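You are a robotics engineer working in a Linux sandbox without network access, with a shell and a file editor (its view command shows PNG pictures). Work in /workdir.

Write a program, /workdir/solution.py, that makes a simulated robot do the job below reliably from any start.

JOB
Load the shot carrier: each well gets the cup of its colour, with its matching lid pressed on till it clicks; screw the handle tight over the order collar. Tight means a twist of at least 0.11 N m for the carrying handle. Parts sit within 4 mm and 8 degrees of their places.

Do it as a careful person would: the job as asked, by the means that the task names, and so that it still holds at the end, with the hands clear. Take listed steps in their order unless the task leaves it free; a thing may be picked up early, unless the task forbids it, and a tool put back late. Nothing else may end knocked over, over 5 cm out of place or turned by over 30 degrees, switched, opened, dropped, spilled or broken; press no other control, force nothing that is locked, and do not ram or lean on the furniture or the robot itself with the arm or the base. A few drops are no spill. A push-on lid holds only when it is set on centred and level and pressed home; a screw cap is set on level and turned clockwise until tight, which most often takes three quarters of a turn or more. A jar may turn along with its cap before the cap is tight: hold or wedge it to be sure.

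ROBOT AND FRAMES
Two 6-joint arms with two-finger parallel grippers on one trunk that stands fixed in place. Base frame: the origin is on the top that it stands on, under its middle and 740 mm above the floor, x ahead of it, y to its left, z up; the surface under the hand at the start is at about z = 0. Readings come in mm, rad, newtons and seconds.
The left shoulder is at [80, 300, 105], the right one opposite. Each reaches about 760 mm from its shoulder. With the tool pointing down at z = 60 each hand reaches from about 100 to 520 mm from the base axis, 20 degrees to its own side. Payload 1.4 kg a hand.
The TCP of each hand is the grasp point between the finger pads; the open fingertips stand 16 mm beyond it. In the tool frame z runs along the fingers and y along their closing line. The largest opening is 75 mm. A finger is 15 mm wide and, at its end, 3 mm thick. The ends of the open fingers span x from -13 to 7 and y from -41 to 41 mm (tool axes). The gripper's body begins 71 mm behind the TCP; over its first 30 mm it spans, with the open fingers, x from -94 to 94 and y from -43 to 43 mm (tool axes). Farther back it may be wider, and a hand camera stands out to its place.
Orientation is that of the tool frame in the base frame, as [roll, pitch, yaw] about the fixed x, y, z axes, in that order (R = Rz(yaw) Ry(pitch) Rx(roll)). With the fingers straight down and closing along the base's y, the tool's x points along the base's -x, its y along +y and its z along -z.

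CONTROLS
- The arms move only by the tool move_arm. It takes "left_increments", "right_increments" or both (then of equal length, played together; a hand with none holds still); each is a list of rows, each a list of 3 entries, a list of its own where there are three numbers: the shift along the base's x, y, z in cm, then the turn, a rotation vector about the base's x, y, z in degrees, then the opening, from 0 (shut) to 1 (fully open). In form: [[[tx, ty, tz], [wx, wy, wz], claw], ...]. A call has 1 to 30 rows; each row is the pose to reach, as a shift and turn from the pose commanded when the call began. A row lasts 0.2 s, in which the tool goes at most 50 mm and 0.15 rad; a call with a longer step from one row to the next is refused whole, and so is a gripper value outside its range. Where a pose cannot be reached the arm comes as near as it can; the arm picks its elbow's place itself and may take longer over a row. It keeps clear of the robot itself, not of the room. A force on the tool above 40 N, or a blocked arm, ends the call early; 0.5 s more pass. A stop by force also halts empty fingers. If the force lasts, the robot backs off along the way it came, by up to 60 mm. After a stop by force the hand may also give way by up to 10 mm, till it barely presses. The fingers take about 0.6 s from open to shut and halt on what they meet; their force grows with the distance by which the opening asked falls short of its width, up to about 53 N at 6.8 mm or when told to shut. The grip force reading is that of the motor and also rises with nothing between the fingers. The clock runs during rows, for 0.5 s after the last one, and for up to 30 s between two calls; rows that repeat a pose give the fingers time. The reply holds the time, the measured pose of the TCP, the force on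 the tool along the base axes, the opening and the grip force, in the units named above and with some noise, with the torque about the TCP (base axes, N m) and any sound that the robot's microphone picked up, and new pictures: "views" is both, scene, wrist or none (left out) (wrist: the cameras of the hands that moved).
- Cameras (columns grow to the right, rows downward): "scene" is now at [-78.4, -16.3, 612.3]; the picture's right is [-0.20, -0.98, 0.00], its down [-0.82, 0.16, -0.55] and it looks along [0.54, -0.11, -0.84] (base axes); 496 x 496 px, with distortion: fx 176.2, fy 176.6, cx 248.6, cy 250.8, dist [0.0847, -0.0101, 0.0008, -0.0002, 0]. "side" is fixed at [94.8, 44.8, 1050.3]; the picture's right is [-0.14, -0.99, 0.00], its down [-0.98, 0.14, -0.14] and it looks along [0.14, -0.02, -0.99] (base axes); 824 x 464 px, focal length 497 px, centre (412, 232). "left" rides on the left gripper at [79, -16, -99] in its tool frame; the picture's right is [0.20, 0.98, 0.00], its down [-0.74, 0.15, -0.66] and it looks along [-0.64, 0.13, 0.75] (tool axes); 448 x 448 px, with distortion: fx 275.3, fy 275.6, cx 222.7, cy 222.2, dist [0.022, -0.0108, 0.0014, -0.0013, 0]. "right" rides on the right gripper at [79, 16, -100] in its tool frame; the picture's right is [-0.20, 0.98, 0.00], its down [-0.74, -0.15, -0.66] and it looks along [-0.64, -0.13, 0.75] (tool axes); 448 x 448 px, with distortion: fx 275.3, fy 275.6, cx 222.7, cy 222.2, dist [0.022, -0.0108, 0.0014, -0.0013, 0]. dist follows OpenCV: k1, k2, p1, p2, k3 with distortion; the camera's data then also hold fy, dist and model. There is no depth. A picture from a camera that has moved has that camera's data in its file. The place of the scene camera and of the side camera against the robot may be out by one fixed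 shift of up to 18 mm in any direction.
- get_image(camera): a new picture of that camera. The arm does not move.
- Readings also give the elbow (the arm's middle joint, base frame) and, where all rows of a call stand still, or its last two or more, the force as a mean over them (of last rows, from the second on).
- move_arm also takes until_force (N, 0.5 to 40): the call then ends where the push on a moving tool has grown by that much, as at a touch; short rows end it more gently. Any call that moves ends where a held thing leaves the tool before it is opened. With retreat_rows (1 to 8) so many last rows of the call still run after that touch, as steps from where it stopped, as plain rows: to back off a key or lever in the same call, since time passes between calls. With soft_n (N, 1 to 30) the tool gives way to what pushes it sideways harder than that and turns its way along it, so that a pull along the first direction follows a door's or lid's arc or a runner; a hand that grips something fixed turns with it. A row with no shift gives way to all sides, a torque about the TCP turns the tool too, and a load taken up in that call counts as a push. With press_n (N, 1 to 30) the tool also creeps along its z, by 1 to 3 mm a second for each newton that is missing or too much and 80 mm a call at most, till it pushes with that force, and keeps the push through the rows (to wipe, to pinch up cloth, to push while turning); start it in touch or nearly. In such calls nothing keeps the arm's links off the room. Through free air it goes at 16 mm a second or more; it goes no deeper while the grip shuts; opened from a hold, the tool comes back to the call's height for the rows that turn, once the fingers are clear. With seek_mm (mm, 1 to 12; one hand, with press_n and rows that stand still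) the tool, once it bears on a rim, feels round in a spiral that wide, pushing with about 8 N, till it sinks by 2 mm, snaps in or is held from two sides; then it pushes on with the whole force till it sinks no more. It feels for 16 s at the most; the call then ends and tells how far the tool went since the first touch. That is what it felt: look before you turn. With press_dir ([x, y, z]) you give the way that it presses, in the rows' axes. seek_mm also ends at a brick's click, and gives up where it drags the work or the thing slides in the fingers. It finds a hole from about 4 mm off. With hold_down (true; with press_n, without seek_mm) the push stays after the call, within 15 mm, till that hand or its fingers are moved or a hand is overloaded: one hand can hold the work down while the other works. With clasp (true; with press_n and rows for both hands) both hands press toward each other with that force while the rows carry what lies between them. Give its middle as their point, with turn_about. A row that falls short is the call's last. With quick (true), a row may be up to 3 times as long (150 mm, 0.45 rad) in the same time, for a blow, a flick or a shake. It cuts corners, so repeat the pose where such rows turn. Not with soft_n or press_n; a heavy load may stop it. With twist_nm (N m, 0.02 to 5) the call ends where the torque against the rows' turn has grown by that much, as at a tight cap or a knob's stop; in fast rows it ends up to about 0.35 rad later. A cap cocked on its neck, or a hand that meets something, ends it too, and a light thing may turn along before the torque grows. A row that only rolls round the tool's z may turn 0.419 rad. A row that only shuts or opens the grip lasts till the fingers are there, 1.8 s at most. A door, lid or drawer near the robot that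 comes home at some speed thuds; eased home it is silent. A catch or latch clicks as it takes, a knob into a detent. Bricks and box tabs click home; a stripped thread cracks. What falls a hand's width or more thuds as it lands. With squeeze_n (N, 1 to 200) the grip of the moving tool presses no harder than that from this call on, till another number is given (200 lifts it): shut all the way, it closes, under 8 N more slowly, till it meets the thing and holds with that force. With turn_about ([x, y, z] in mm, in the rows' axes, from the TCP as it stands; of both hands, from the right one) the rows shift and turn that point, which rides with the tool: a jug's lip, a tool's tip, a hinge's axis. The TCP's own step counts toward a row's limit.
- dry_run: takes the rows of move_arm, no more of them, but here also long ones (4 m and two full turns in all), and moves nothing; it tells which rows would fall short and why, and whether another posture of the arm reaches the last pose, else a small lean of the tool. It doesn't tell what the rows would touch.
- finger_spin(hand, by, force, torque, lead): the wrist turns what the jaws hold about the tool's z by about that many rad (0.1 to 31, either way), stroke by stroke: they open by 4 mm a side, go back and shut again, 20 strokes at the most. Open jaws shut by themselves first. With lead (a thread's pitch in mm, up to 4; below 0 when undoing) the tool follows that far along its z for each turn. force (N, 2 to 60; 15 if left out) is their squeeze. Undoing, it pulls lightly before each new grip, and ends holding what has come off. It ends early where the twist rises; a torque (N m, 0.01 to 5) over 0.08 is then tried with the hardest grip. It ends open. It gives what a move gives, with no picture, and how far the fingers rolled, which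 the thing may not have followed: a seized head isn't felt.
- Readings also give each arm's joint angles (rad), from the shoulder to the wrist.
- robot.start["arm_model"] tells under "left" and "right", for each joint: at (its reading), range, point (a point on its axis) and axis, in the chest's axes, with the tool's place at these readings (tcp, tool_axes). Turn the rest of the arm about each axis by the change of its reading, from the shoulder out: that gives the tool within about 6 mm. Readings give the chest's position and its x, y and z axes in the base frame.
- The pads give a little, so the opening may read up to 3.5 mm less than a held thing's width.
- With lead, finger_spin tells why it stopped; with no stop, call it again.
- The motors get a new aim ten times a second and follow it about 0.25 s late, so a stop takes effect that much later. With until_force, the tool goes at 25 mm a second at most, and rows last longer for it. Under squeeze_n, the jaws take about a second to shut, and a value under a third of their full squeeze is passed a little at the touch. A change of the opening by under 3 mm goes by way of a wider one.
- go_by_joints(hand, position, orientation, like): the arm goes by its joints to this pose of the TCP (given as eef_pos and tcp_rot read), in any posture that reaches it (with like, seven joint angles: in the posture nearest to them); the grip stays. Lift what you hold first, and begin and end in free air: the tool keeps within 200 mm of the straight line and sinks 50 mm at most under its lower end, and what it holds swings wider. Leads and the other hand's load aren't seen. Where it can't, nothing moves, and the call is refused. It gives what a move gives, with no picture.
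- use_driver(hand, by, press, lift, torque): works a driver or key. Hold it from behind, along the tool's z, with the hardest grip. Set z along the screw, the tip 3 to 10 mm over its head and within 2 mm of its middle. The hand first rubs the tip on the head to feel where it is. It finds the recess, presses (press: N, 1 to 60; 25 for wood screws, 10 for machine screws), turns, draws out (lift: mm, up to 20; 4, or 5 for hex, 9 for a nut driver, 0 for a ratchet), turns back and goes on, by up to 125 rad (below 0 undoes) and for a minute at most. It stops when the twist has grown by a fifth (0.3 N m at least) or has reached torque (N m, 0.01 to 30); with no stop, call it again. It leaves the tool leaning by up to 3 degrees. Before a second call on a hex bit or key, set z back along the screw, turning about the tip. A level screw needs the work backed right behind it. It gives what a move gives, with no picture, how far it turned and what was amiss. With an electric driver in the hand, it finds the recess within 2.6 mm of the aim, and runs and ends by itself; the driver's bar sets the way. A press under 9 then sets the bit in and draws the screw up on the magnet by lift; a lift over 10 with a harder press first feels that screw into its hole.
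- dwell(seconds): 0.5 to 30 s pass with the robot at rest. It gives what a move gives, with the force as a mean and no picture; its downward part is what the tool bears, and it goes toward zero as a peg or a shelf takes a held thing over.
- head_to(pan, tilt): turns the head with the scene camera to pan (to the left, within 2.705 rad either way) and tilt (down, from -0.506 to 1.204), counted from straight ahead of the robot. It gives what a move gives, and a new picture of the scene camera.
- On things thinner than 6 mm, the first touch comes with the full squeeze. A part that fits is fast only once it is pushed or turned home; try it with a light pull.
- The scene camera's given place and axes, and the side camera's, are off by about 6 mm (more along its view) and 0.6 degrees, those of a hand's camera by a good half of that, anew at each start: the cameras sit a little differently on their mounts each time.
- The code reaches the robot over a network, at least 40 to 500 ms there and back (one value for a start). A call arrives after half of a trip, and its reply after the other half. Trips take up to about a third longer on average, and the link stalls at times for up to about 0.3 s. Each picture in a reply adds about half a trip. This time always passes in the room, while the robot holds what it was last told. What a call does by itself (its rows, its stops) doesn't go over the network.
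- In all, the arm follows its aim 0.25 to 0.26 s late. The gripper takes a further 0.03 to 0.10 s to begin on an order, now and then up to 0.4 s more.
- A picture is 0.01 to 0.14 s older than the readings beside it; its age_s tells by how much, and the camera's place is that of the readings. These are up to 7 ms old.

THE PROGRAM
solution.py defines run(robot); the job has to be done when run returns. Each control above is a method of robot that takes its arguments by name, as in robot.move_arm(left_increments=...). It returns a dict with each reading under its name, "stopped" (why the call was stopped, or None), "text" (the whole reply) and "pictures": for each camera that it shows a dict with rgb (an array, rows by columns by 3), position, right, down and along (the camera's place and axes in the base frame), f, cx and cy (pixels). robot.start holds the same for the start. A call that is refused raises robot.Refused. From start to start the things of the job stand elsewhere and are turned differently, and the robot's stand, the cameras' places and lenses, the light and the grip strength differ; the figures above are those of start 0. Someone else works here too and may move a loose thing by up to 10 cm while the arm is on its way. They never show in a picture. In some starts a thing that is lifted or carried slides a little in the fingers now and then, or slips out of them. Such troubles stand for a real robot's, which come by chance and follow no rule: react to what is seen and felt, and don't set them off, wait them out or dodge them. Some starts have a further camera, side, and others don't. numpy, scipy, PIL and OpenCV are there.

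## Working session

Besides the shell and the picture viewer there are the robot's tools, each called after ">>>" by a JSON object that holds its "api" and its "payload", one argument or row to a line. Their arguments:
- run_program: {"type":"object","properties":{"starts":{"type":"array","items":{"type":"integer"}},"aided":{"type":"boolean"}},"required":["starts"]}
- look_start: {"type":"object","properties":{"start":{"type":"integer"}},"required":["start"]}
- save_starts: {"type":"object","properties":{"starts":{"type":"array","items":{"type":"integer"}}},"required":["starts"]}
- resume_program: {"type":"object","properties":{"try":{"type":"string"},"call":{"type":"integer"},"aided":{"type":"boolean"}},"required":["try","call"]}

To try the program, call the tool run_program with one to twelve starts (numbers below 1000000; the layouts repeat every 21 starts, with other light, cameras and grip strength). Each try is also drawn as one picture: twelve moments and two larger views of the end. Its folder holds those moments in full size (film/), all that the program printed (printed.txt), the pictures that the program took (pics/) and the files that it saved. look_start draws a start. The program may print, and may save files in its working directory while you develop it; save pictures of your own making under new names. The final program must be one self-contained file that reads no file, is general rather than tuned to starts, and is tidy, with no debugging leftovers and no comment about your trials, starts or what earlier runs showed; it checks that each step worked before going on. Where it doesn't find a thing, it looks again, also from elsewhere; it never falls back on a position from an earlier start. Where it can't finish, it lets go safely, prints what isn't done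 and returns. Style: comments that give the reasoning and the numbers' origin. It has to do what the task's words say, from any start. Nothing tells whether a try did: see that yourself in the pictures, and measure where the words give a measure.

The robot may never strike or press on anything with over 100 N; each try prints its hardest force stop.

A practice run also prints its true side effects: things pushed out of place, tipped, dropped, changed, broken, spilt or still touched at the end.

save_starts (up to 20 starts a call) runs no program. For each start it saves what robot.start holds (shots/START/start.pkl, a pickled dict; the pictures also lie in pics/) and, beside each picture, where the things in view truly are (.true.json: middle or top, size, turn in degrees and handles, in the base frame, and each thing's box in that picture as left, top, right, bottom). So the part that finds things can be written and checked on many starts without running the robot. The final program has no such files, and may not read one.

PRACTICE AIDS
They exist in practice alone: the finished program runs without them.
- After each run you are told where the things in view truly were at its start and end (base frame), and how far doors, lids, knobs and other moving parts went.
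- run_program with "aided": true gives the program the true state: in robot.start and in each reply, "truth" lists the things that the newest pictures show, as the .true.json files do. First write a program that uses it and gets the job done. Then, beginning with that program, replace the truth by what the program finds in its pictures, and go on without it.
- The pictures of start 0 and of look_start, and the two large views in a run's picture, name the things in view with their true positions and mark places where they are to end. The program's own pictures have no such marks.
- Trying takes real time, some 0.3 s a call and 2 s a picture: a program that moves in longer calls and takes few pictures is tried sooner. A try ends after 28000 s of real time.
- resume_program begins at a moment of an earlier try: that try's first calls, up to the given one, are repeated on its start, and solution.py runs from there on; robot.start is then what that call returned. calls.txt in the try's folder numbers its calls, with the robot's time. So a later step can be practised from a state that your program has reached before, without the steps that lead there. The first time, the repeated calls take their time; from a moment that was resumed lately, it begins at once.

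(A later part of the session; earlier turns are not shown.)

```bash
cd /workdir; ls; ls src; md5sum solution.py; wc -l src/*.py; cat src/i_topple.py
```

```text
dev
out
pics
runs
shots
solution.py
src
src_027
src_035
src_047
src_048
src_052
start0
a_head.py
b_kin.py
c_parts.py
d_vision.py
e_arm.py
f_room.py
g_find.py
h_survey.py
i_hands.py
i_reach.py
i_topple.py
j_job.py
z_run.py
b596d5e0300a1beb2ed7cdf13782b5ab  solution.py
   118 src/a_head.py
    57 src/b_kin.py
    42 src/c_parts.py
   257 src/d_vision.py
   204 src/e_arm.py
   180 src/f_room.py
   147 src/g_find.py
   273 src/h_survey.py
   276 src/i_hands.py
   135 src/i_reach.py
   137 src/i_topple.py
   217 src/j_job.py
    18 src/z_run.py
  2061 total
# ---------------------------------------------------------------------------- toppled things

# What can topple: the slope of its axis as it lies, since its top is wider than its foot; the height and the
# radius of its most telling part, or mark (the drink, which is set and stays in, or the knob); and the hand's
# tilts with which it can be stood up.  It does not swing down between the pads, so the hand has to turn it:
# from leaning backward to as far forward as the camera clears the table, or the other way round.
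Toppled = namedtuple("Toppled", "slope mark radius tilts")
TOPPLED = {"cup": Toppled(6.6, 22, 21.6, (55, 50, 45, -40, -45, -50, -55)),
           "handle": Toppled(3.4, 96, 16, (80, 75, 70, 60, -45, -50, -55, -60, -65))}
PLAIN_TILTS = (80, 90, 100, 110, 120, 130, -60, -70, -80, -90, -100, -110)  # these only serve to lay it down elsewhere
Lifting = namedtuple("Lifting", "cost arm hold")  # the cost is the arm's room, counted negative


def lying_pose(thing, place, yaw):
    """A thing on its side, its mark over a place and its top toward yaw."""
    toppled = TOPPLED[thing.kind]
    return Pose([*place[:2], toppled.radius], rot_z(yaw) @ rot_y((90 - toppled.slope) * DEG)) * Pose(-toppled.mark * UP)


def find_mark(views, thing, places):
    """The best of these places for a lying thing: its stuff just above the table, and none of it round about."""
    stuff, radius = thing.solids[0].stuff, TOPPLED[thing.kind].radius
    ring = circle(2 * radius, radius, 16)
    probes = [(disc(0.7 * radius, radius), stuff, 1), (ring, stuff, -0.8), (ring, "table", 0.1)]
    return best_place(views, probes, places, (7, 7, 0))[0]


def fit_lying(view, thing, lying, span):
    """Fit a lying thing whose mark is within about `span` of where it was."""
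    return best_fit(fit_outline(view, thing.solids, lying, (span, span, 2), np.array([0, 0, 1.5 * span]) * DEG,
                                pivot=TOPPLED[thing.kind].mark * UP, start=lying.shifted(shift))
                    for shift in grid(*[[-span / 2, 0, span / 2]] * 2, [0]))


def find_lying(views, thing, near):
    """How a thing lies near a place, if two views show its outline; a shadow gives up to 60 edges, the thing about 110."""
    def sure_fits(yaw):
        fits = (fit_lying(view, thing, lying_pose(thing, place, yaw), 12) for view in views)
        return [fit for fit in fits if fit.merit > 0.5 and fit.count > 65]

    views = [view.unmasked() for view in views]  # it rolls till it meets something, whose mask would hide half of it
    place = find_mark(views, thing, near + grid(*[np.arange(-28, 29, 7)] * 2, [0]))
    fits = max(map(sure_fits, np.arange(0, 360, 10) * DEG), key=lambda some: sum(fit.count for fit in some))
    log("find lying", place.round(), [f"{f.merit:.2f}/{f.count}/{np.arctan2(*f.pose.R[1::-1, 2]) / DEG:.0f}" for f in fits])  # DEV
    return max(fits, key=lambda fit: fit.count).pose if len(fits) >= 2 else None


def fingertip_hold(thing, tilt):
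    """The tool's pose in a thing's frame.  The tips end 8 mm beyond its axis, which keeps them above a deck or a lid."""
    axes = tool_axes(np.pi * (tilt < 0), tilt * DEG)
    return Pose(HOLDS[thing.kind].height * UP - axes @ [-1, 0, 8], axes)


class Righting(Reaching):
    """Stands up again what has toppled where it slipped out of the fingers."""

    def room_for(self, arm, thing, pose):
        """The room that an arm has with its fingers round a thing; 0.01 rad to a joint's limit count as 1 mm."""
        gap = self.obstacles(arm, [thing], later=True)
        path = [arm.joints_for(pose.raised(height)) for height in (0, thing.radius + 20)]
        margin = 100 * min(map(joint_margin, path))
        return min(margin, *(gap(arm_balls(arm, joints, 2 * thing.radius + 14)) for joints in path)) if margin > 2 else 0

    def lifting(self, thing, lying, tilts):
        holds = itertools.product(self.arms.values(), [fingertip_hold(thing, tilt) for tilt in tilts])
        return min((Lifting(-self.room_for(arm, thing, lying * hold), arm, hold) for arm, hold in holds),
                   key=lambda lifting: lifting.cost)

    def pick_lying(self, thing, lying, lifting):
        _, arm, hold = lifting
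        log("pick lying", lifting.cost, arm.hand, np.array(yaw_and_tilt(hold.R)) / DEG)  # DEV
        self.park(self.other(arm))
        self.travel(arm, (lying * hold).raised(thing.radius + 20))
        arm.opening = 2 * thing.radius + 14
        for height, span in ((thing.radius + 20, 10), (thing.radius + 12, 3), (0, 3)):
            arm.settle((lying * hold).raised(height))
            fit = fit_lying(arm.look(), thing, lying, span)
            log("lying", fit.share, fit.count, fit.pose(hold.p) - lying(hold.p), rotvec(fit.pose.R @ lying.R.T)[2] / DEG)  # DEV
            keep("lying", view=arm.look(), solids=thing.solids, pose=fit.pose, name=thing.name, guess=lying, span=span)  # DEV
            if fit.share < least_share(thing) or fit.count < 25:
                raise Failed(f"the {thing.name} does not lie where it was")
            lying = fit.pose
        self.shut(arm, thing, lying * Pose(R=rot_z(yaw_and_tilt(hold.R)[0])))
        self.rise(arm)

    def lay_elsewhere(self, thing, lying):
        """Lay a thing where an arm has room to stand it up; returns how it then lies."""
        def wanted():
            return self.lifting(thing, lying, PLAIN_TILTS)

        for part in filter(self.belongs, self.loose_things()):
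            if part is not thing and norm(part.place - thing.place) < 80 and wanted().cost > -1:
                self.rearrange(part, 50, wanted, -1)
        lifting, spots = wanted(), self.free_spots(thing)
        cost, arm, hold = lifting
        for spot, yaw in itertools.product(spots, np.arange(0, 360, 30) * DEG) if cost < -1 else ():
            there = lying_pose(thing, spot, yaw)
            if (norm(spots - there.p * [1, 1, 0]).min() < 22 and self.room_for(arm, thing, there * hold) > 10
                    and self.lifting(thing, there, TOPPLED[thing.kind].tilts).cost < -12):
                self.pick_lying(thing, lying, lifting)
                self.travel(arm, (there * hold).raised(40))
                arm.settle(there * hold)
                arm.set_opening(2 * thing.radius + 14)
                arm.held, thing.place = None, spot
                self.rise(arm)
                return there
        raise Failed(f"no arm can take the {thing.name} where it lies")

    def stand_up(self, thing, lying):
        if self.lifting(thing, lying, TOPPLED[thing.kind].tilts).cost > -4:
            lying = self.lay_elsewhere(thing, lying)
        lifting = self.lifting(thing, lying, TOPPLED[thing.kind].tilts)
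        self.pick_lying(thing, lying, lifting)
        self.free_hand(lifting.arm)

    def seek_lying(self, thing):
        """How a thing lies, from a look all over the table and then a close one; None if it does not show."""
        radius = TOPPLED[thing.kind].radius
        views = self.hide_known(self.close_views(thing.place, radius) + self.wide_views(), thing)
        places = places_showing(views, thing.solids[0].stuff, radius, thing.place)
        near = find_mark(views, thing, np.vstack([places[self.is_open_table(places, thing)], thing.place]))
        views = self.close_views(near, radius)
        log("seek lying", near.round(), true_rel(thing.name))  # DEV
        keep("find lying", views=views, job=self, name=thing.name, near=near)  # DEV
        return find_lying(views, thing, near) if views else None

    def seek(self, thing):
        """Look for a thing; if it stands nowhere but lies on the table, stand it up."""
        try:
            super().seek(thing)
        except Failed:
            lying = self.seek_lying(thing) if thing.kind in TOPPLED else None
            if lying is None:
                raise
            self.stand_up(thing, lying)
```

```bash
cd /workdir; cat src_052/i_topple.py; cat dev/build.py; cat dev/x14.py
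```

```text
# ---------------------------------------------------------------------------- a toppled handle

# A handle that lies with its knob over the origin and its foot toward -x.  The knob stands out 5.3 mm
# farther than the foot, 90 mm from it, so the axis slopes by 3.4 degrees.
KNOB = HOLDS["handle"].height * UP
LYING = Pose(16 * UP, rot_y(86.6 * DEG)) * Pose(-KNOB)
# Holds on the knob, as the hand's yaw and tilt from the handle.  It is too light to swing down between
# the pads, so the hand has to turn it upright: from leaning a little backward till it is nearly level, or
# from leaning forward to leaning backward.  The plain holds only serve to lay it down elsewhere.
RIGHTING_HOLDS = np.r_[grid([0], [60, 70, 75, 80]), grid([180], [-65, -60, -55, -50, -45])] * DEG
PLAIN_HOLDS = np.r_[grid([0], [90, 100, 110, 120, 130]), grid([180], [-110, -100, -90, -80, -70])] * DEG


def fit_lying(view, handle, lying, span):
    """Fit a lying handle whose knob is within about `span` of where it was."""
    return best_fit(fit_outline(view, handle.solids, lying, (span, span, 2), np.array([0, 0, span]) * DEG, pivot=KNOB,
                                start=lying.shifted(shift)) for shift in grid(*[[-span / 2, 0, span / 2]] * 2, [0]))


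def knob_pose(lying, hold):
    """The tool's pose that has this hold on a lying handle, with the fingertips at least 2 mm above the table."""
    return (lying * hold).raised(max(0, 2 - tip_height(lying * hold)))


class Righting(Reaching):
    """Stands the handle up again, which may topple where it slips out of the fingers."""

    def find_lying(self, views, handle):
        """A black knob at the end of a shaft, with bare table on both sides of them: its pose, or None."""
        probes = [(LYING(grid([-8, 0, 8], [-10, 0, 10], [94, 100])), "black", 0.7),
                  (LYING(grid([0], [-3, 0, 3], np.arange(5, 85, 8))), "table", -0.7),
                  (LYING(grid([0], [-28, 28], np.arange(0, 110, 10))), "table", 0.5)]
        places = places_showing(self.hide_known(views, handle), "black", LYING(KNOB)[2], handle.place)
        places = places[self.is_open_table(places, handle)]
        places = (places[:, None] + grid([0], [0], np.arange(0, 360, 10) * DEG)).reshape(-1, 3)
        place, score = best_place(views, probes, places, (7, 7, 10 * DEG)) if len(places) else (None, 0)
        log("find lying", len(places), place, score, true_rel("handle"))  # DEV
        self.lying_score = score  # DEV
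        return Pose([*place[:2], 0], rot_z(place[2])) * LYING if score > SURE else None

    def seek_lying(self, handle):
        """How the handle lies, if two close views show its outline: it gives 90 edges or more, other dark things up to 60."""
        rough = self.find_lying(self.close_views(handle.place, 32) + self.wide_views(), handle)
        views = self.close_views(rough(KNOB / 2), 32) if rough else []
        lying = self.find_lying(views, handle) if views else None
        fits = [fit_lying(view, handle, lying, 10) for view in views if lying]
        log("seek lying", [(round(f.share, 2), f.count) for f in fits])  # DEV
        keep("find lying", views=views, job=self)  # DEV
        return lying if sum(fit.share > 0.52 and fit.count > 75 for fit in fits) >= 2 else None

    def room_for(self, arm, lying, hold):
        """The room that an arm has with this hold on a lying handle; 0.01 rad to a joint's limit count as 1 mm."""
        gap = self.obstacles(arm, later=True)
        path = [arm.joints_for(knob_pose(lying, hold).raised(height)) for height in (0, 40)]
        margin = 100 * min(map(joint_margin, path))
        return min(margin, *(gap(arm_balls(arm, joints, 56)) for joints in path)) if margin > 2 else 0

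    def best_hold(self, handle, lying, angles):
        holds = [hold_pose(handle, np.zeros(3), yaw, tilt) for yaw, tilt in angles]
        return max(((self.room_for(arm, lying, hold), arm, hold) for arm in self.arms.values() for hold in holds),
                   key=lambda choice: choice[0])

    def pick_lying(self, arm, handle, lying, hold):
        log("pick lying", arm.hand, np.array(yaw_and_tilt(hold.R)) / DEG)  # DEV
        self.park(self.other(arm))
        self.travel(arm, knob_pose(lying, hold).raised(40))
        arm.opening = 56
        for height, span in ((40, 10), (32, 3), (0, 3)):
            arm.settle(knob_pose(lying, hold).raised(height))
            fit = fit_lying(arm.look(), handle, lying, span)
            log("lying", fit.share, fit.count, fit.pose(KNOB) - lying(KNOB), rotvec(fit.pose.R @ lying.R.T)[2] / DEG)  # DEV
            if fit.share < least_share(handle) or fit.count < 25:
                raise Failed("the handle does not lie where it was")
            lying = fit.pose
        self.shut(arm, handle, lying * Pose(R=rot_z(yaw_and_tilt(hold.R)[0])))
        self.rise(arm)

    def lay_elsewhere(self, handle, lying):
        """Lay the handle where an arm has room to stand it up; returns how it then lies."""
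        room, arm, hold = self.best_hold(handle, lying, PLAIN_HOLDS)
        spots = self.free_spots(handle)
        for spot, yaw in itertools.product(spots, np.arange(0, 360, 30) * DEG) if room > 1 else ():
            there = Pose(spot, rot_z(yaw)) * LYING
            if (norm(spots - there.p).min() < 22 and self.room_for(arm, there, hold) > 10
                    and self.best_hold(handle, there, RIGHTING_HOLDS)[0] > 15):
                self.pick_lying(arm, handle, lying, hold)
                self.travel(arm, knob_pose(there, hold).raised(40))
                arm.settle(knob_pose(there, hold))
                arm.set_opening(56)
                arm.held, handle.place = None, spot
                self.rise(arm)
                return there
        raise Failed("no arm can take the handle where it lies")

    def stand_up(self, handle, lying):
        self.things.pop(handle.name, None)  # the room's map holds upright things only
        if self.best_hold(handle, lying, RIGHTING_HOLDS)[0] < 4:
            lying = self.lay_elsewhere(handle, lying)
        _, arm, hold = self.best_hold(handle, lying, RIGHTING_HOLDS)
        self.pick_lying(arm, handle, lying, hold)
        self.things[handle.name] = handle
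        self.free_hand(arm)

    def seek(self, thing):
        """Look for a thing; a handle that stands nowhere but lies on the table is stood up."""
        try:
            super().seek(thing)
        except Failed:
            lying = self.seek_lying(thing) if thing.kind == "handle" else None
            if lying is None:
                raise
            self.stand_up(thing, lying)


import glob,sys,re
src=''.join(open(f).read() for f in sorted(glob.glob('/workdir/src/*.py')))
if 'final' in sys.argv:
    src=''.join(l for l in src.splitlines(True) if not l.rstrip().endswith('# DEV')).rstrip()+'\n'
else:
    src+='\n'+open('/workdir/dev/rec.py').read()
    for f in sys.argv[1:]: src+='\n'+open('/workdir/dev/'+f).read()
compile(src,'s','exec'); open('/workdir/solution.py','w').write(src); print(len(src.splitlines()),'lines')
_insert=Job.insert; _n=[0]
def insert(job,arm,seat,yaw):
    h=arm.held
    if h.kind in ('cup','handle') and not getattr(h,'tested',0):
        _n[0]+=1; h.tested=1
        def room(s): return min([norm(s-t.place)-t.radius for t in job.loose_things()]+[norm(s-job.carrier.p)-79]+[norm((s-a.base)[:2])-90 for a in job.arms.values()]+[-job.leaflet.inverse()(s)[0]])
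        spot=max((s for s in job.free_spots(h) if 200<norm((s-arm.base)[:2])<420),key=lambda s:min(room(s),125))
        goal=Pose(spot,rot_z(job.bearing(arm,spot)))*arm.grip.inverse(); job.travel(arm,goal.raised(25)); gap=job.obstacles(arm)
        for k in range(24):
            d=(_n[0]*130+job.carrier.p[0]*7+15*k)*DEG; P=Pose(goal.p+10*UP,rot((52 if h.kind=='cup' else 22)*DEG*heading(d))@goal.R)
            if all(joint_margin(arm.joints_for(goal.raised(25).toward(P,s)))>0.03 for s in (0.3,0.6,1)) and gap(arm_balls(arm,arm.joints_for(P),75))>5: break
        arm.glide(P); arm.set_opening(75); arm.stay(5); arm.held=None; h.place=spot; arm.glide(P.raised(20)); arm.glide(goal.raised(80)); log('TOPPLED',true_rel(h.name)); raise Failed('test topple')
    return _insert(job,arm,seat,yaw)
Job.insert=insert
_ground=Job.ground
def ground(job,arm,goal):
    arm.look(); log('before ground',true_miss(job,arm.held.name,arm.pose(arm.grip.p))); _ground(job,arm,goal)
Job.ground=ground
```

```bash
cd /workdir; cat src/a_head.py src/b_kin.py src/c_parts.py src/f_room.py
```

```text
"""Load the shot carrier in the leaflet's order: collar, cups, lids, handle.

Lengths are mm, angles rad, forces N.  The working frame has the table top at z = 0.

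The arms' readings are some degrees off and their joints stick, while the collar and the
handle leave about 1 mm of play on the stud.  So each arm first calibrates itself on the
carrier, every pick and every placing is aimed with the hand's own camera, and every fine
move ends in a small dying shake that frees the joints from their friction.
"""
import copy
import functools
import itertools
from collections import namedtuple

import cv2
import numpy as np
from scipy.spatial.distance import cdist
from scipy.spatial.transform import Rotation

DEG, TURN = np.pi / 180, 2 * np.pi
UP = np.array([0.0, 0.0, 1.0])


class Failed(Exception):
    """A step did not work; the message says what was seen or felt."""


# ---------------------------------------------------------------------------- geometry

def rot(vector):
    return Rotation.from_rotvec(vector).as_matrix()


def rotvec(matrix):
    return Rotation.from_matrix(matrix).as_rotvec()


def rot_x(a):
    c, s = np.cos(a), np.sin(a)
    return np.array([[1, 0, 0], [0, c, -s], [0, s, c]])


def rot_y(a):
    c, s = np.cos(a), np.sin(a)
    return np.array([[c, 0, s], [0, 1, 0], [-s, 0, c]])


def rot_z(a):
    c, s = np.cos(a), np.sin(a)
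    return np.array([[c, -s, 0], [s, c, 0], [0, 0, 1]])


def norm(v):
    return np.linalg.norm(v, axis=-1)


def unit(v):
    return v / (norm(v)[..., None] + 1e-12)


def wrap(angle):
    return (angle + np.pi) % (2 * np.pi) - np.pi


def heading(angle):
    return np.array([np.cos(angle), np.sin(angle), 0.0])


def turn_between(a, b):
    """The shortest rotation that takes the unit vector a to b."""
    return rot(unit(np.cross(a, b)) * np.arccos(np.clip(a @ b, -1, 1)))


def circle(radius, z, count, first=0.0, last=360.0):
    """Points on a level arc; its ends are given in degrees."""
    a = (first + (last - first) * (np.arange(count) + 0.5) / count) * DEG
    return np.c_[radius * np.cos(a), radius * np.sin(a), np.full(count, float(z))]


class Pose:
    """A rigid transform: position p and rotation R."""

    def __init__(self, p=(0, 0, 0), R=np.eye(3)):
        self.p, self.R = np.array(p, float), R

    def __mul__(self, other):
        return Pose(self.p + self.R @ other.p, self.R @ other.R)

    def __call__(self, points):
        return np.asarray(points, float) @ self.R.T + self.p

    def inverse(self):
        return Pose(-self.R.T @ self.p, self.R.T)

    def shifted(self, shift):
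        return Pose(self.p + shift, self.R)

    def raised(self, height):
        return self.shifted(height * UP)

    def toward(self, other, share):
        return Pose(self.p + share * (other.p - self.p), rot(share * rotvec(other.R @ self.R.T)) @ self.R)

    def lean(self):
        """Angle between its z axis and the vertical."""
        return np.arccos(np.clip(self.R[2, 2], -1, 1))


def tool_axes(yaw, tilt):
    """Jaws level, the camera looking toward yaw, the fingers pointing forward of straight down by tilt."""
    return rot_z(yaw) @ rot_y(np.pi - tilt)


def yaw_and_tilt(R):
    yaw = np.arctan2(-R[0, 1], R[1, 1])
    return yaw, np.arctan2(R[:, 2] @ heading(yaw), -R[2, 2])


# ---------------------------------------------------------------------------- kinematics

# Link lengths and joint ranges are those of robot.start["arm_model"], without its dummy joint.
SIDE = {"left": 1.0, "right": -1.0}
SHOULDER_OUT, UPPER_ARM, FOREARM, FOREARM_BEND, WRIST = 20.0, 264.0, 252.2, 0.2401, 74.0
WRIST_TO_TCP = np.array([44.0, 0.0, 166.3])
JOINT_LOW = np.array([-2.583, -1.536, 0.035, -1.536, 0.035, -2.059])
JOINT_HIGH = np.array([3.019, 2.059, 3.054, 1.536, 3.107, 2.059])


def arm_base(hand):
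    """Where the arm's first axis passes shoulder height."""
    return np.array([60.0, 300.0 * SIDE[hand], 105.0])


def chain(hand, q):
    """The tool's pose and the points shoulder, elbow, the forearm's corner, first and second wrist joint."""
    side = SIDE[hand]
    R = rot_z(-side * q[0])
    points = [arm_base(hand) + R[:, 0] * SHOULDER_OUT]
    for length, pitch in ((UPPER_ARM, q[1]), (FOREARM * np.sin(FOREARM_BEND), q[1] + q[2] - np.pi / 2),
                          (FOREARM * np.cos(FOREARM_BEND), q[1] + q[2]), (WRIST, q[1] + q[2] + q[3])):
        points.append(points[-1] + length * (np.sin(pitch) * R[:, 0] + np.cos(pitch) * UP))
    R = R @ rot_y(q[1] + q[2] + q[3]) @ rot_x(side * (np.pi / 2 - q[4])) @ rot_z(-side * q[5])
    return Pose(points[-1] + R @ WRIST_TO_TCP, R), np.array(points)


def forward(hand, q):
    return chain(hand, q)[0]


def inverse(hand, pose):
    """Elbow-up joint angles for a tool pose, whatever their ranges; None beyond the arm's length."""
    side = SIDE[hand]
    wrist = pose(-WRIST_TO_TCP) - arm_base(hand)
    bearing = np.arctan2(wrist[1], wrist[0])
    M = rot_z(-bearing) @ pose.R
    pitch = np.arctan2(M[0, 2], M[2, 2]) % (2 * np.pi)
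    out = np.hypot(wrist[0], wrist[1]) - SHOULDER_OUT - WRIST * np.sin(pitch)
    up = wrist[2] - WRIST * np.cos(pitch)
    cos_elbow = (out ** 2 + up ** 2 - UPPER_ARM ** 2 - FOREARM ** 2) / (2 * UPPER_ARM * FOREARM)
    if abs(cos_elbow) > 1:
        return None
    elbow = np.arccos(cos_elbow)
    shoulder = np.arctan2(out, up) - np.arctan2(FOREARM * np.sin(elbow), UPPER_ARM + FOREARM * cos_elbow)
    elbow += FOREARM_BEND
    return np.array([-side * bearing, shoulder, elbow, pitch - shoulder - elbow,
                     np.pi / 2 + side * np.arcsin(np.clip(M[1, 2], -1, 1)), -side * np.arctan2(M[1, 0], M[1, 1])])


def joint_margin(q):
    """Distance from the nearest joint limit; the last 10 mm of the arm's length count as 0.05 rad."""
    if q is None:
        return -1.0
    return min((q - JOINT_LOW).min(), (JOINT_HIGH - q).min(), 0.32 * (q[2] - FOREARM_BEND) * abs(q[2] - FOREARM_BEND))


# ---------------------------------------------------------------------------- the parts

# Every part is a stack of upright cylinders about its foot.  The sizes were measured by fitting
# these outlines to pictures from many sides.  `stuff` names the look of the surface: edges of
# "shiny", "pale" and "clear" stuff have no fixed colour, "plain" stuff only hides what lies
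# behind it, and beside "murky" stuff no edge is trusted at all.
Solid = namedtuple("Solid", "stuff radius bottom top bore x y taper", defaults=(0.0, 0.0, 0.0, 0.0))

COLOURS = ("red", "green", "yellow", "blue")
DECK, WELL_TOP, STUD_TOP, WELL_CIRCLE = 16.0, 32.0, 49.0, 50.0
CUP_HEIGHT, DRINK_LEVEL, LID_HEIGHT, COLLAR_HEIGHT, HANDLE_HEIGHT = 51.7, 42.8, 10.8, 19.6, 104.0
LID_SEAT = 44.0  # a closed lid's skirt ends this far above its cup's foot


def part_solids(kind, colour=None):
    if kind == "cup":
        return [Solid(colour, 22.6, DRINK_LEVEL - 0.05, DRINK_LEVEL), Solid("clear", 22.6, 0.5, DRINK_LEVEL - 0.05, taper=0.078),
                Solid("shiny", 25.06, 50.05, CUP_HEIGHT, 23.4)]
    if kind == "lid":
        return [Solid(colour, 27.66, 0, LID_HEIGHT)]
    if kind == "collar":
        return [Solid("shiny", 13.85, 0, COLLAR_HEIGHT, 5.24), Solid("plain", 5.24, 0, COLLAR_HEIGHT - 0.05)]
    if kind == "handle":
        return [Solid("black", 15.8, 89.9, HANDLE_HEIGHT), Solid("shiny", 6.0, 17.6, 89.9),
                Solid("pale", 10.6, 17.55, 17.6), Solid("shiny", 10.5, 0.2, 17.55)]
    return [Solid("white", 28.0, 0, 5.0), Solid("murky", 4.0, 5.0, 20.0)]


def carrier_solids(wells):
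    """The empty carrier; wells maps each colour to its well's middle in the carrier's frame."""
    solids = [Solid("black", 78.9, 0, DECK - 2), Solid("black", 77.0, DECK - 2, DECK), Solid("murky", 4.5, DECK, STUD_TOP)]
    for colour, (x, y, _) in wells.items():
        solids += [Solid(colour, 26.25, DECK, WELL_TOP - 2, 21.75, x, y),
                   Solid(colour, 26.25, WELL_TOP - 2, WELL_TOP, 22.9, x, y)]
    return solids


def moved_solids(solids, shift):
    return [s._replace(x=s.x + shift[0], y=s.y + shift[1], bottom=s.bottom + shift[2], top=s.top + shift[2])
            for s in solids]


# ---------------------------------------------------------------------------- keeping clear

# Radius and height of the upright cylinder that holds each kind of thing.
BULK = {"cup": (25.0, CUP_HEIGHT), "lid": (28.0, LID_HEIGHT), "collar": (13.5, COLLAR_HEIGHT),
        "handle": (16.0, HANDLE_HEIGHT), "stand": (27.0, 20.0)}
LEAFLET_HALF, LEAFLET_LENGTH, LEAFLET_SLOPE, LEAFLET_TO_WALL = 210.0, 297.0, 63 * DEG, 210.0
# The head's mast with its clamp, and the arms' feet with their plates: x, y, radius, top.
FIXTURES = [(0, 0, 25, 560), (0, 0, 58, 45)] + [(60, side * y, 45, top) for side in (-1, 1)
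                                                for y, top in ((230, 12), (300, 60), (370, 12))]


class Thing:
    def __init__(self, kind, colour, place):
        self.kind, self.colour, self.place = kind, colour, np.array(place, float)
        self.name = f"{colour} {kind}" if colour else kind
        self.solids = part_solids(kind, colour)
        self.radius, self.height = BULK[kind]
        self.berth = self.radius + 8 * (kind == "handle")  # the handle topples at a touch
        self.seat = None  # its foot in the carrier's frame, once it is loaded
        self.turned, self.twists = 0.0, [0.0]  # how far it has been screwed on, and the torques felt on the way
        self.fastened = False  # pressed on till it clicked, or screwed tight


@functools.lru_cache(None)
def hand_balls(hand, opening):
    """Balls (x, y, z, radius) in the tool frame that cover fingers, gripper body and camera."""
    balls = [(x, side * max(20, opening / 2 + 8), -88, 22) for x in (-75, -45, -15) for side in (-1, 0, 1)]
    balls += [(-44, 0, -125, 42), (35, -10 * SIDE[hand], -115, 22), (81, -16 * SIDE[hand], -104, 25)]
    for z, back, thickness in ((13, -8, 4), (5, -14, 5), (-5, -21, 7), (-17, -30, 10), (-30, -40, 14),
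                               (-45, -51, 18), (-60, -70, 26)):
        r = thickness / 2
        balls += [(x, side * (opening / 2 + r), z, r) for side in (-1, 1) for x in np.linspace(back + r, 8 - r, 4)]
    return np.array(balls)


def arm_balls(arm, joints, opening, load=None):
    """The same for the whole arm in the working frame; load is a thing and its pose in the tool frame."""
    pose = arm.pose_at(joints)
    ideal, (shoulder, elbow, corner, wrist, hub) = chain(arm.hand, joints + arm.error[:6])
    links = np.vstack([hub, np.linspace(wrist, corner, 6), np.linspace(elbow, shoulder, 6)]) + pose.p - ideal.p
    balls = hand_balls(arm.hand, round(opening))
    balls = [np.c_[pose(balls[:, :3]), balls[:, 3]], np.c_[links, [40, 42, 40, 40, 40, 45, 52, 52, 45, 42, 42, 42, 55]]]
    if load:
        thing, grip = load
        rims = np.vstack([circle(r, z, 8) for r in (0.4 * thing.radius, thing.radius) for z in (0, thing.height / 2)])
        balls.insert(0, np.c_[(pose * grip)(rims), np.zeros(len(rims))])
    return np.vstack(balls)


class Room:
    """What stands on the table, and the ways of an arm between it."""

    def __init__(self, arms):
        self.arms = arms
        self.things = {}
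        self.carrier = None  # its pose
        self.wells = {}
        self.leaflet = None  # pose of the middle of its lower edge, x toward the wall
        self.random = np.random.default_rng(0)

    def fixtures(self):
        return FIXTURES + np.r_[np.mean([arm.error[8:10] for arm in self.arms.values()], axis=0), 0, 0]

    def other(self, arm):
        return next(a for a in self.arms.values() if a is not arm)

    def belongs(self, thing):
        return thing.kind != "stand" and thing.colour in (None, *self.wells)

    def loose_things(self):
        return [t for t in self.things.values() if t.seat is None and all(t is not a.held for a in self.arms.values())]

    def loaded_solids(self, but=None):
        """The carrier with what sits on it; a closed cup only hides what is behind it."""
        loaded = [t for t in self.things.values() if t.seat is not None and t is not but]
        closed = [t.colour for t in loaded if t.kind == "lid"]
        return carrier_solids(self.wells) + [s._replace(stuff="plain") if t.kind == "cup" and t.colour in closed else s
                                             for t in loaded for s in moved_solids(t.solids, t.seat)]

    def obstacles(self, arm, spare=(), tall=False, later=False):
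        """A function that gives the least distance of some balls from everything but the things in spare.

        With tall, the whole table counts as being as high as the handle, wherever that may have been put.
        With later, the other arm counts as parked.
        """
        posts = list(self.fixtures())
        posts += [(*t.place[:2], t.berth, t.place[2] + t.height) for t in self.things.values()
                  if t not in spare and not any(t is a.held for a in self.arms.values())]
        if self.carrier:
            posts += [(*self.carrier([s.x, s.y, 0])[:2], s.radius, s.top) for s in carrier_solids(self.wells)]
        posts = np.array(posts, float)
        other = self.other(arm)
        others = arm_balls(other, other.parked if later else other.joints, WIDE)
        others[:, 3] += 30  # the robot halts its arms about 20 mm from each other

        def gap(balls):
            centres, radii = balls[:-2, :3], balls[:-2, 3]  # the last two are the shoulder, which stays put
            beside = norm(centres[:, None, :2] - posts[:, :2]) - posts[:, 2]
            above = centres[:, 2:] - posts[:, 3]
            gaps = np.where((beside > 0) & (above > 0), np.hypot(beside, above), np.maximum(beside, above)).min(1)
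            gaps = np.minimum(gaps, (cdist(centres, others[:, :3]) - others[:, 3]).min(1))
            hand = centres[:-11]  # it also keeps off its own arm's shoulder, which ends at z = 200
            gaps[:-11] = np.minimum(gaps[:-11], norm(hand[:, :2] - balls[-1, :2]) - 55 + 99 * (hand[:, 2] > 200))
            # Fingers and their load may come close to the table and the leaflet; the rest of the arm may not.
            gaps = np.minimum(gaps, centres[:, 2] + (-HANDLE_HEIGHT if tall else 100 * (radii < 20)))
            if self.leaflet:
                x, y, z = self.leaflet.inverse()(centres).T
                sheet = np.max([z * np.cos(LEAFLET_SLOPE) - x * np.sin(LEAFLET_SLOPE), np.abs(y) - LEAFLET_HALF,
                                z - LEAFLET_LENGTH * np.sin(LEAFLET_SLOPE)], axis=0)
                gaps = np.minimum(gaps, np.minimum(sheet + 7 * (radii < 20), LEAFLET_TO_WALL - x) - 10)
            return (gaps - radii).min()

        return gap

    def route(self, arm, goal, effort=4):
        """Joint readings along a free way to goal; with more effort, narrower ways will do."""
        load = (arm.held, arm.grip) if arm.held else None
        may_lean = not (arm.held and arm.held.kind == "cup")
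        foot = arm_base(arm.hand) * [1, 1, 0]

        # Ways are straight in (bearing, radius, height, yaw from the bearing, tilt).
        def polar(pose):
            (x, y, z), (yaw, tilt) = pose.p - foot, yaw_and_tilt(pose.R)
            return np.array([np.arctan2(y, x), np.hypot(x, y), z, wrap(yaw - np.arctan2(y, x)), tilt])

        def joints_at(point):
            bearing, radius, height, yaw, tilt = point
            return arm.joints_for(Pose(foot + radius * heading(bearing) + height * UP, tool_axes(bearing + yaw, tilt)))

        ends = np.array([polar(arm.aim()), polar(goal)])
        scale = np.array([max(*ends[:, 1], 300), 1, 1, 300, 300])

        def spread(corners, step, ease=False):
            lengths = np.r_[0, np.cumsum(norm(np.diff(corners, axis=0) * scale))]
            shares = np.linspace(0, 1, int(lengths[-1] / step) + 4)
            if ease:
                shares = (1 - np.cos(np.pi * shares)) / 2
            return np.array([np.interp(shares * lengths[-1], lengths, c) for c in np.transpose(corners)]).T

        def leaned(point):
            while may_lean and joint_margin(joints_at(point)) < 0.06 and point[4] < 65 * DEG:
                point = point + [0, 0, 0, 0, 4 * DEG]
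            return point

        def detours(count):
            for height in (0, 100, 125, 150, 175, 200):
                for farthest in (900, 500, 440, 380, 300):
                    yield [leaned(np.array([p[0], min(p[1], farthest), max(height, p[2]), p[3], p[4]])) for p in ends]
            for _ in range(count):
                vias = ends + self.random.normal(size=(2, 5)) * [0.15, 70, 0, 0.4, 0]
                vias[:, 2] = np.maximum(ends[:, 2], self.random.uniform(80, 220, 2))
                vias[:, 4] = np.maximum(ends[:, 4], self.random.uniform(-0.7, 0.2))  # leaning back, it reaches little
                lifts = ends + self.random.uniform(0, 50, (2, 1)) * [0, 0, 1, 0, 0]
                yield [leaned(point) for point in (lifts[0], *vias, lifts[1])]

        def is_free(corners, gap, margin, at_ends):
            points = spread(corners, 18)[1:-1]
            for point in points[self.random.permutation(len(points))]:
                joints = joints_at(point)
                # The ends may lie close to things, so the gap need only grow on the way from them.
                needed = min(margin, *(at_ends - 2 + margin / 50 * norm((ends - point)[:, :2] * scale[:2])))
                if joint_margin(joints) < 0.005 or gap(arm_balls(arm, joints, arm.width, load)) < needed:
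                    return False
            return True

        for tall, margin, count in ((True, 22, 0), (False, 35, 40), (False, 20, 200), (False, 8, 400))[:effort]:
            tests = [(gap, margin, np.array([gap(arm_balls(arm, q, arm.width, load)) for q in (arm.joints, arm.reach(goal))]))
                     for gap in [self.obstacles(arm, tall=t) for t in {tall, False}]]
            for vias in detours(count):
                corners = [ends[0], *vias, ends[1]]
                if all(is_free(corners, *test) for test in tests):
                    path = [joints_at(point) for point in spread(corners, 16 if load else 22, ease=True)[1:]]
                    if all(joints is not None for joints in path):
                        return path
        raise Failed(f"no free way for the {arm.hand} arm to {goal.p.round()}")

    def travel(self, arm, goal):
        arm.follow(self.route(arm, goal))
```

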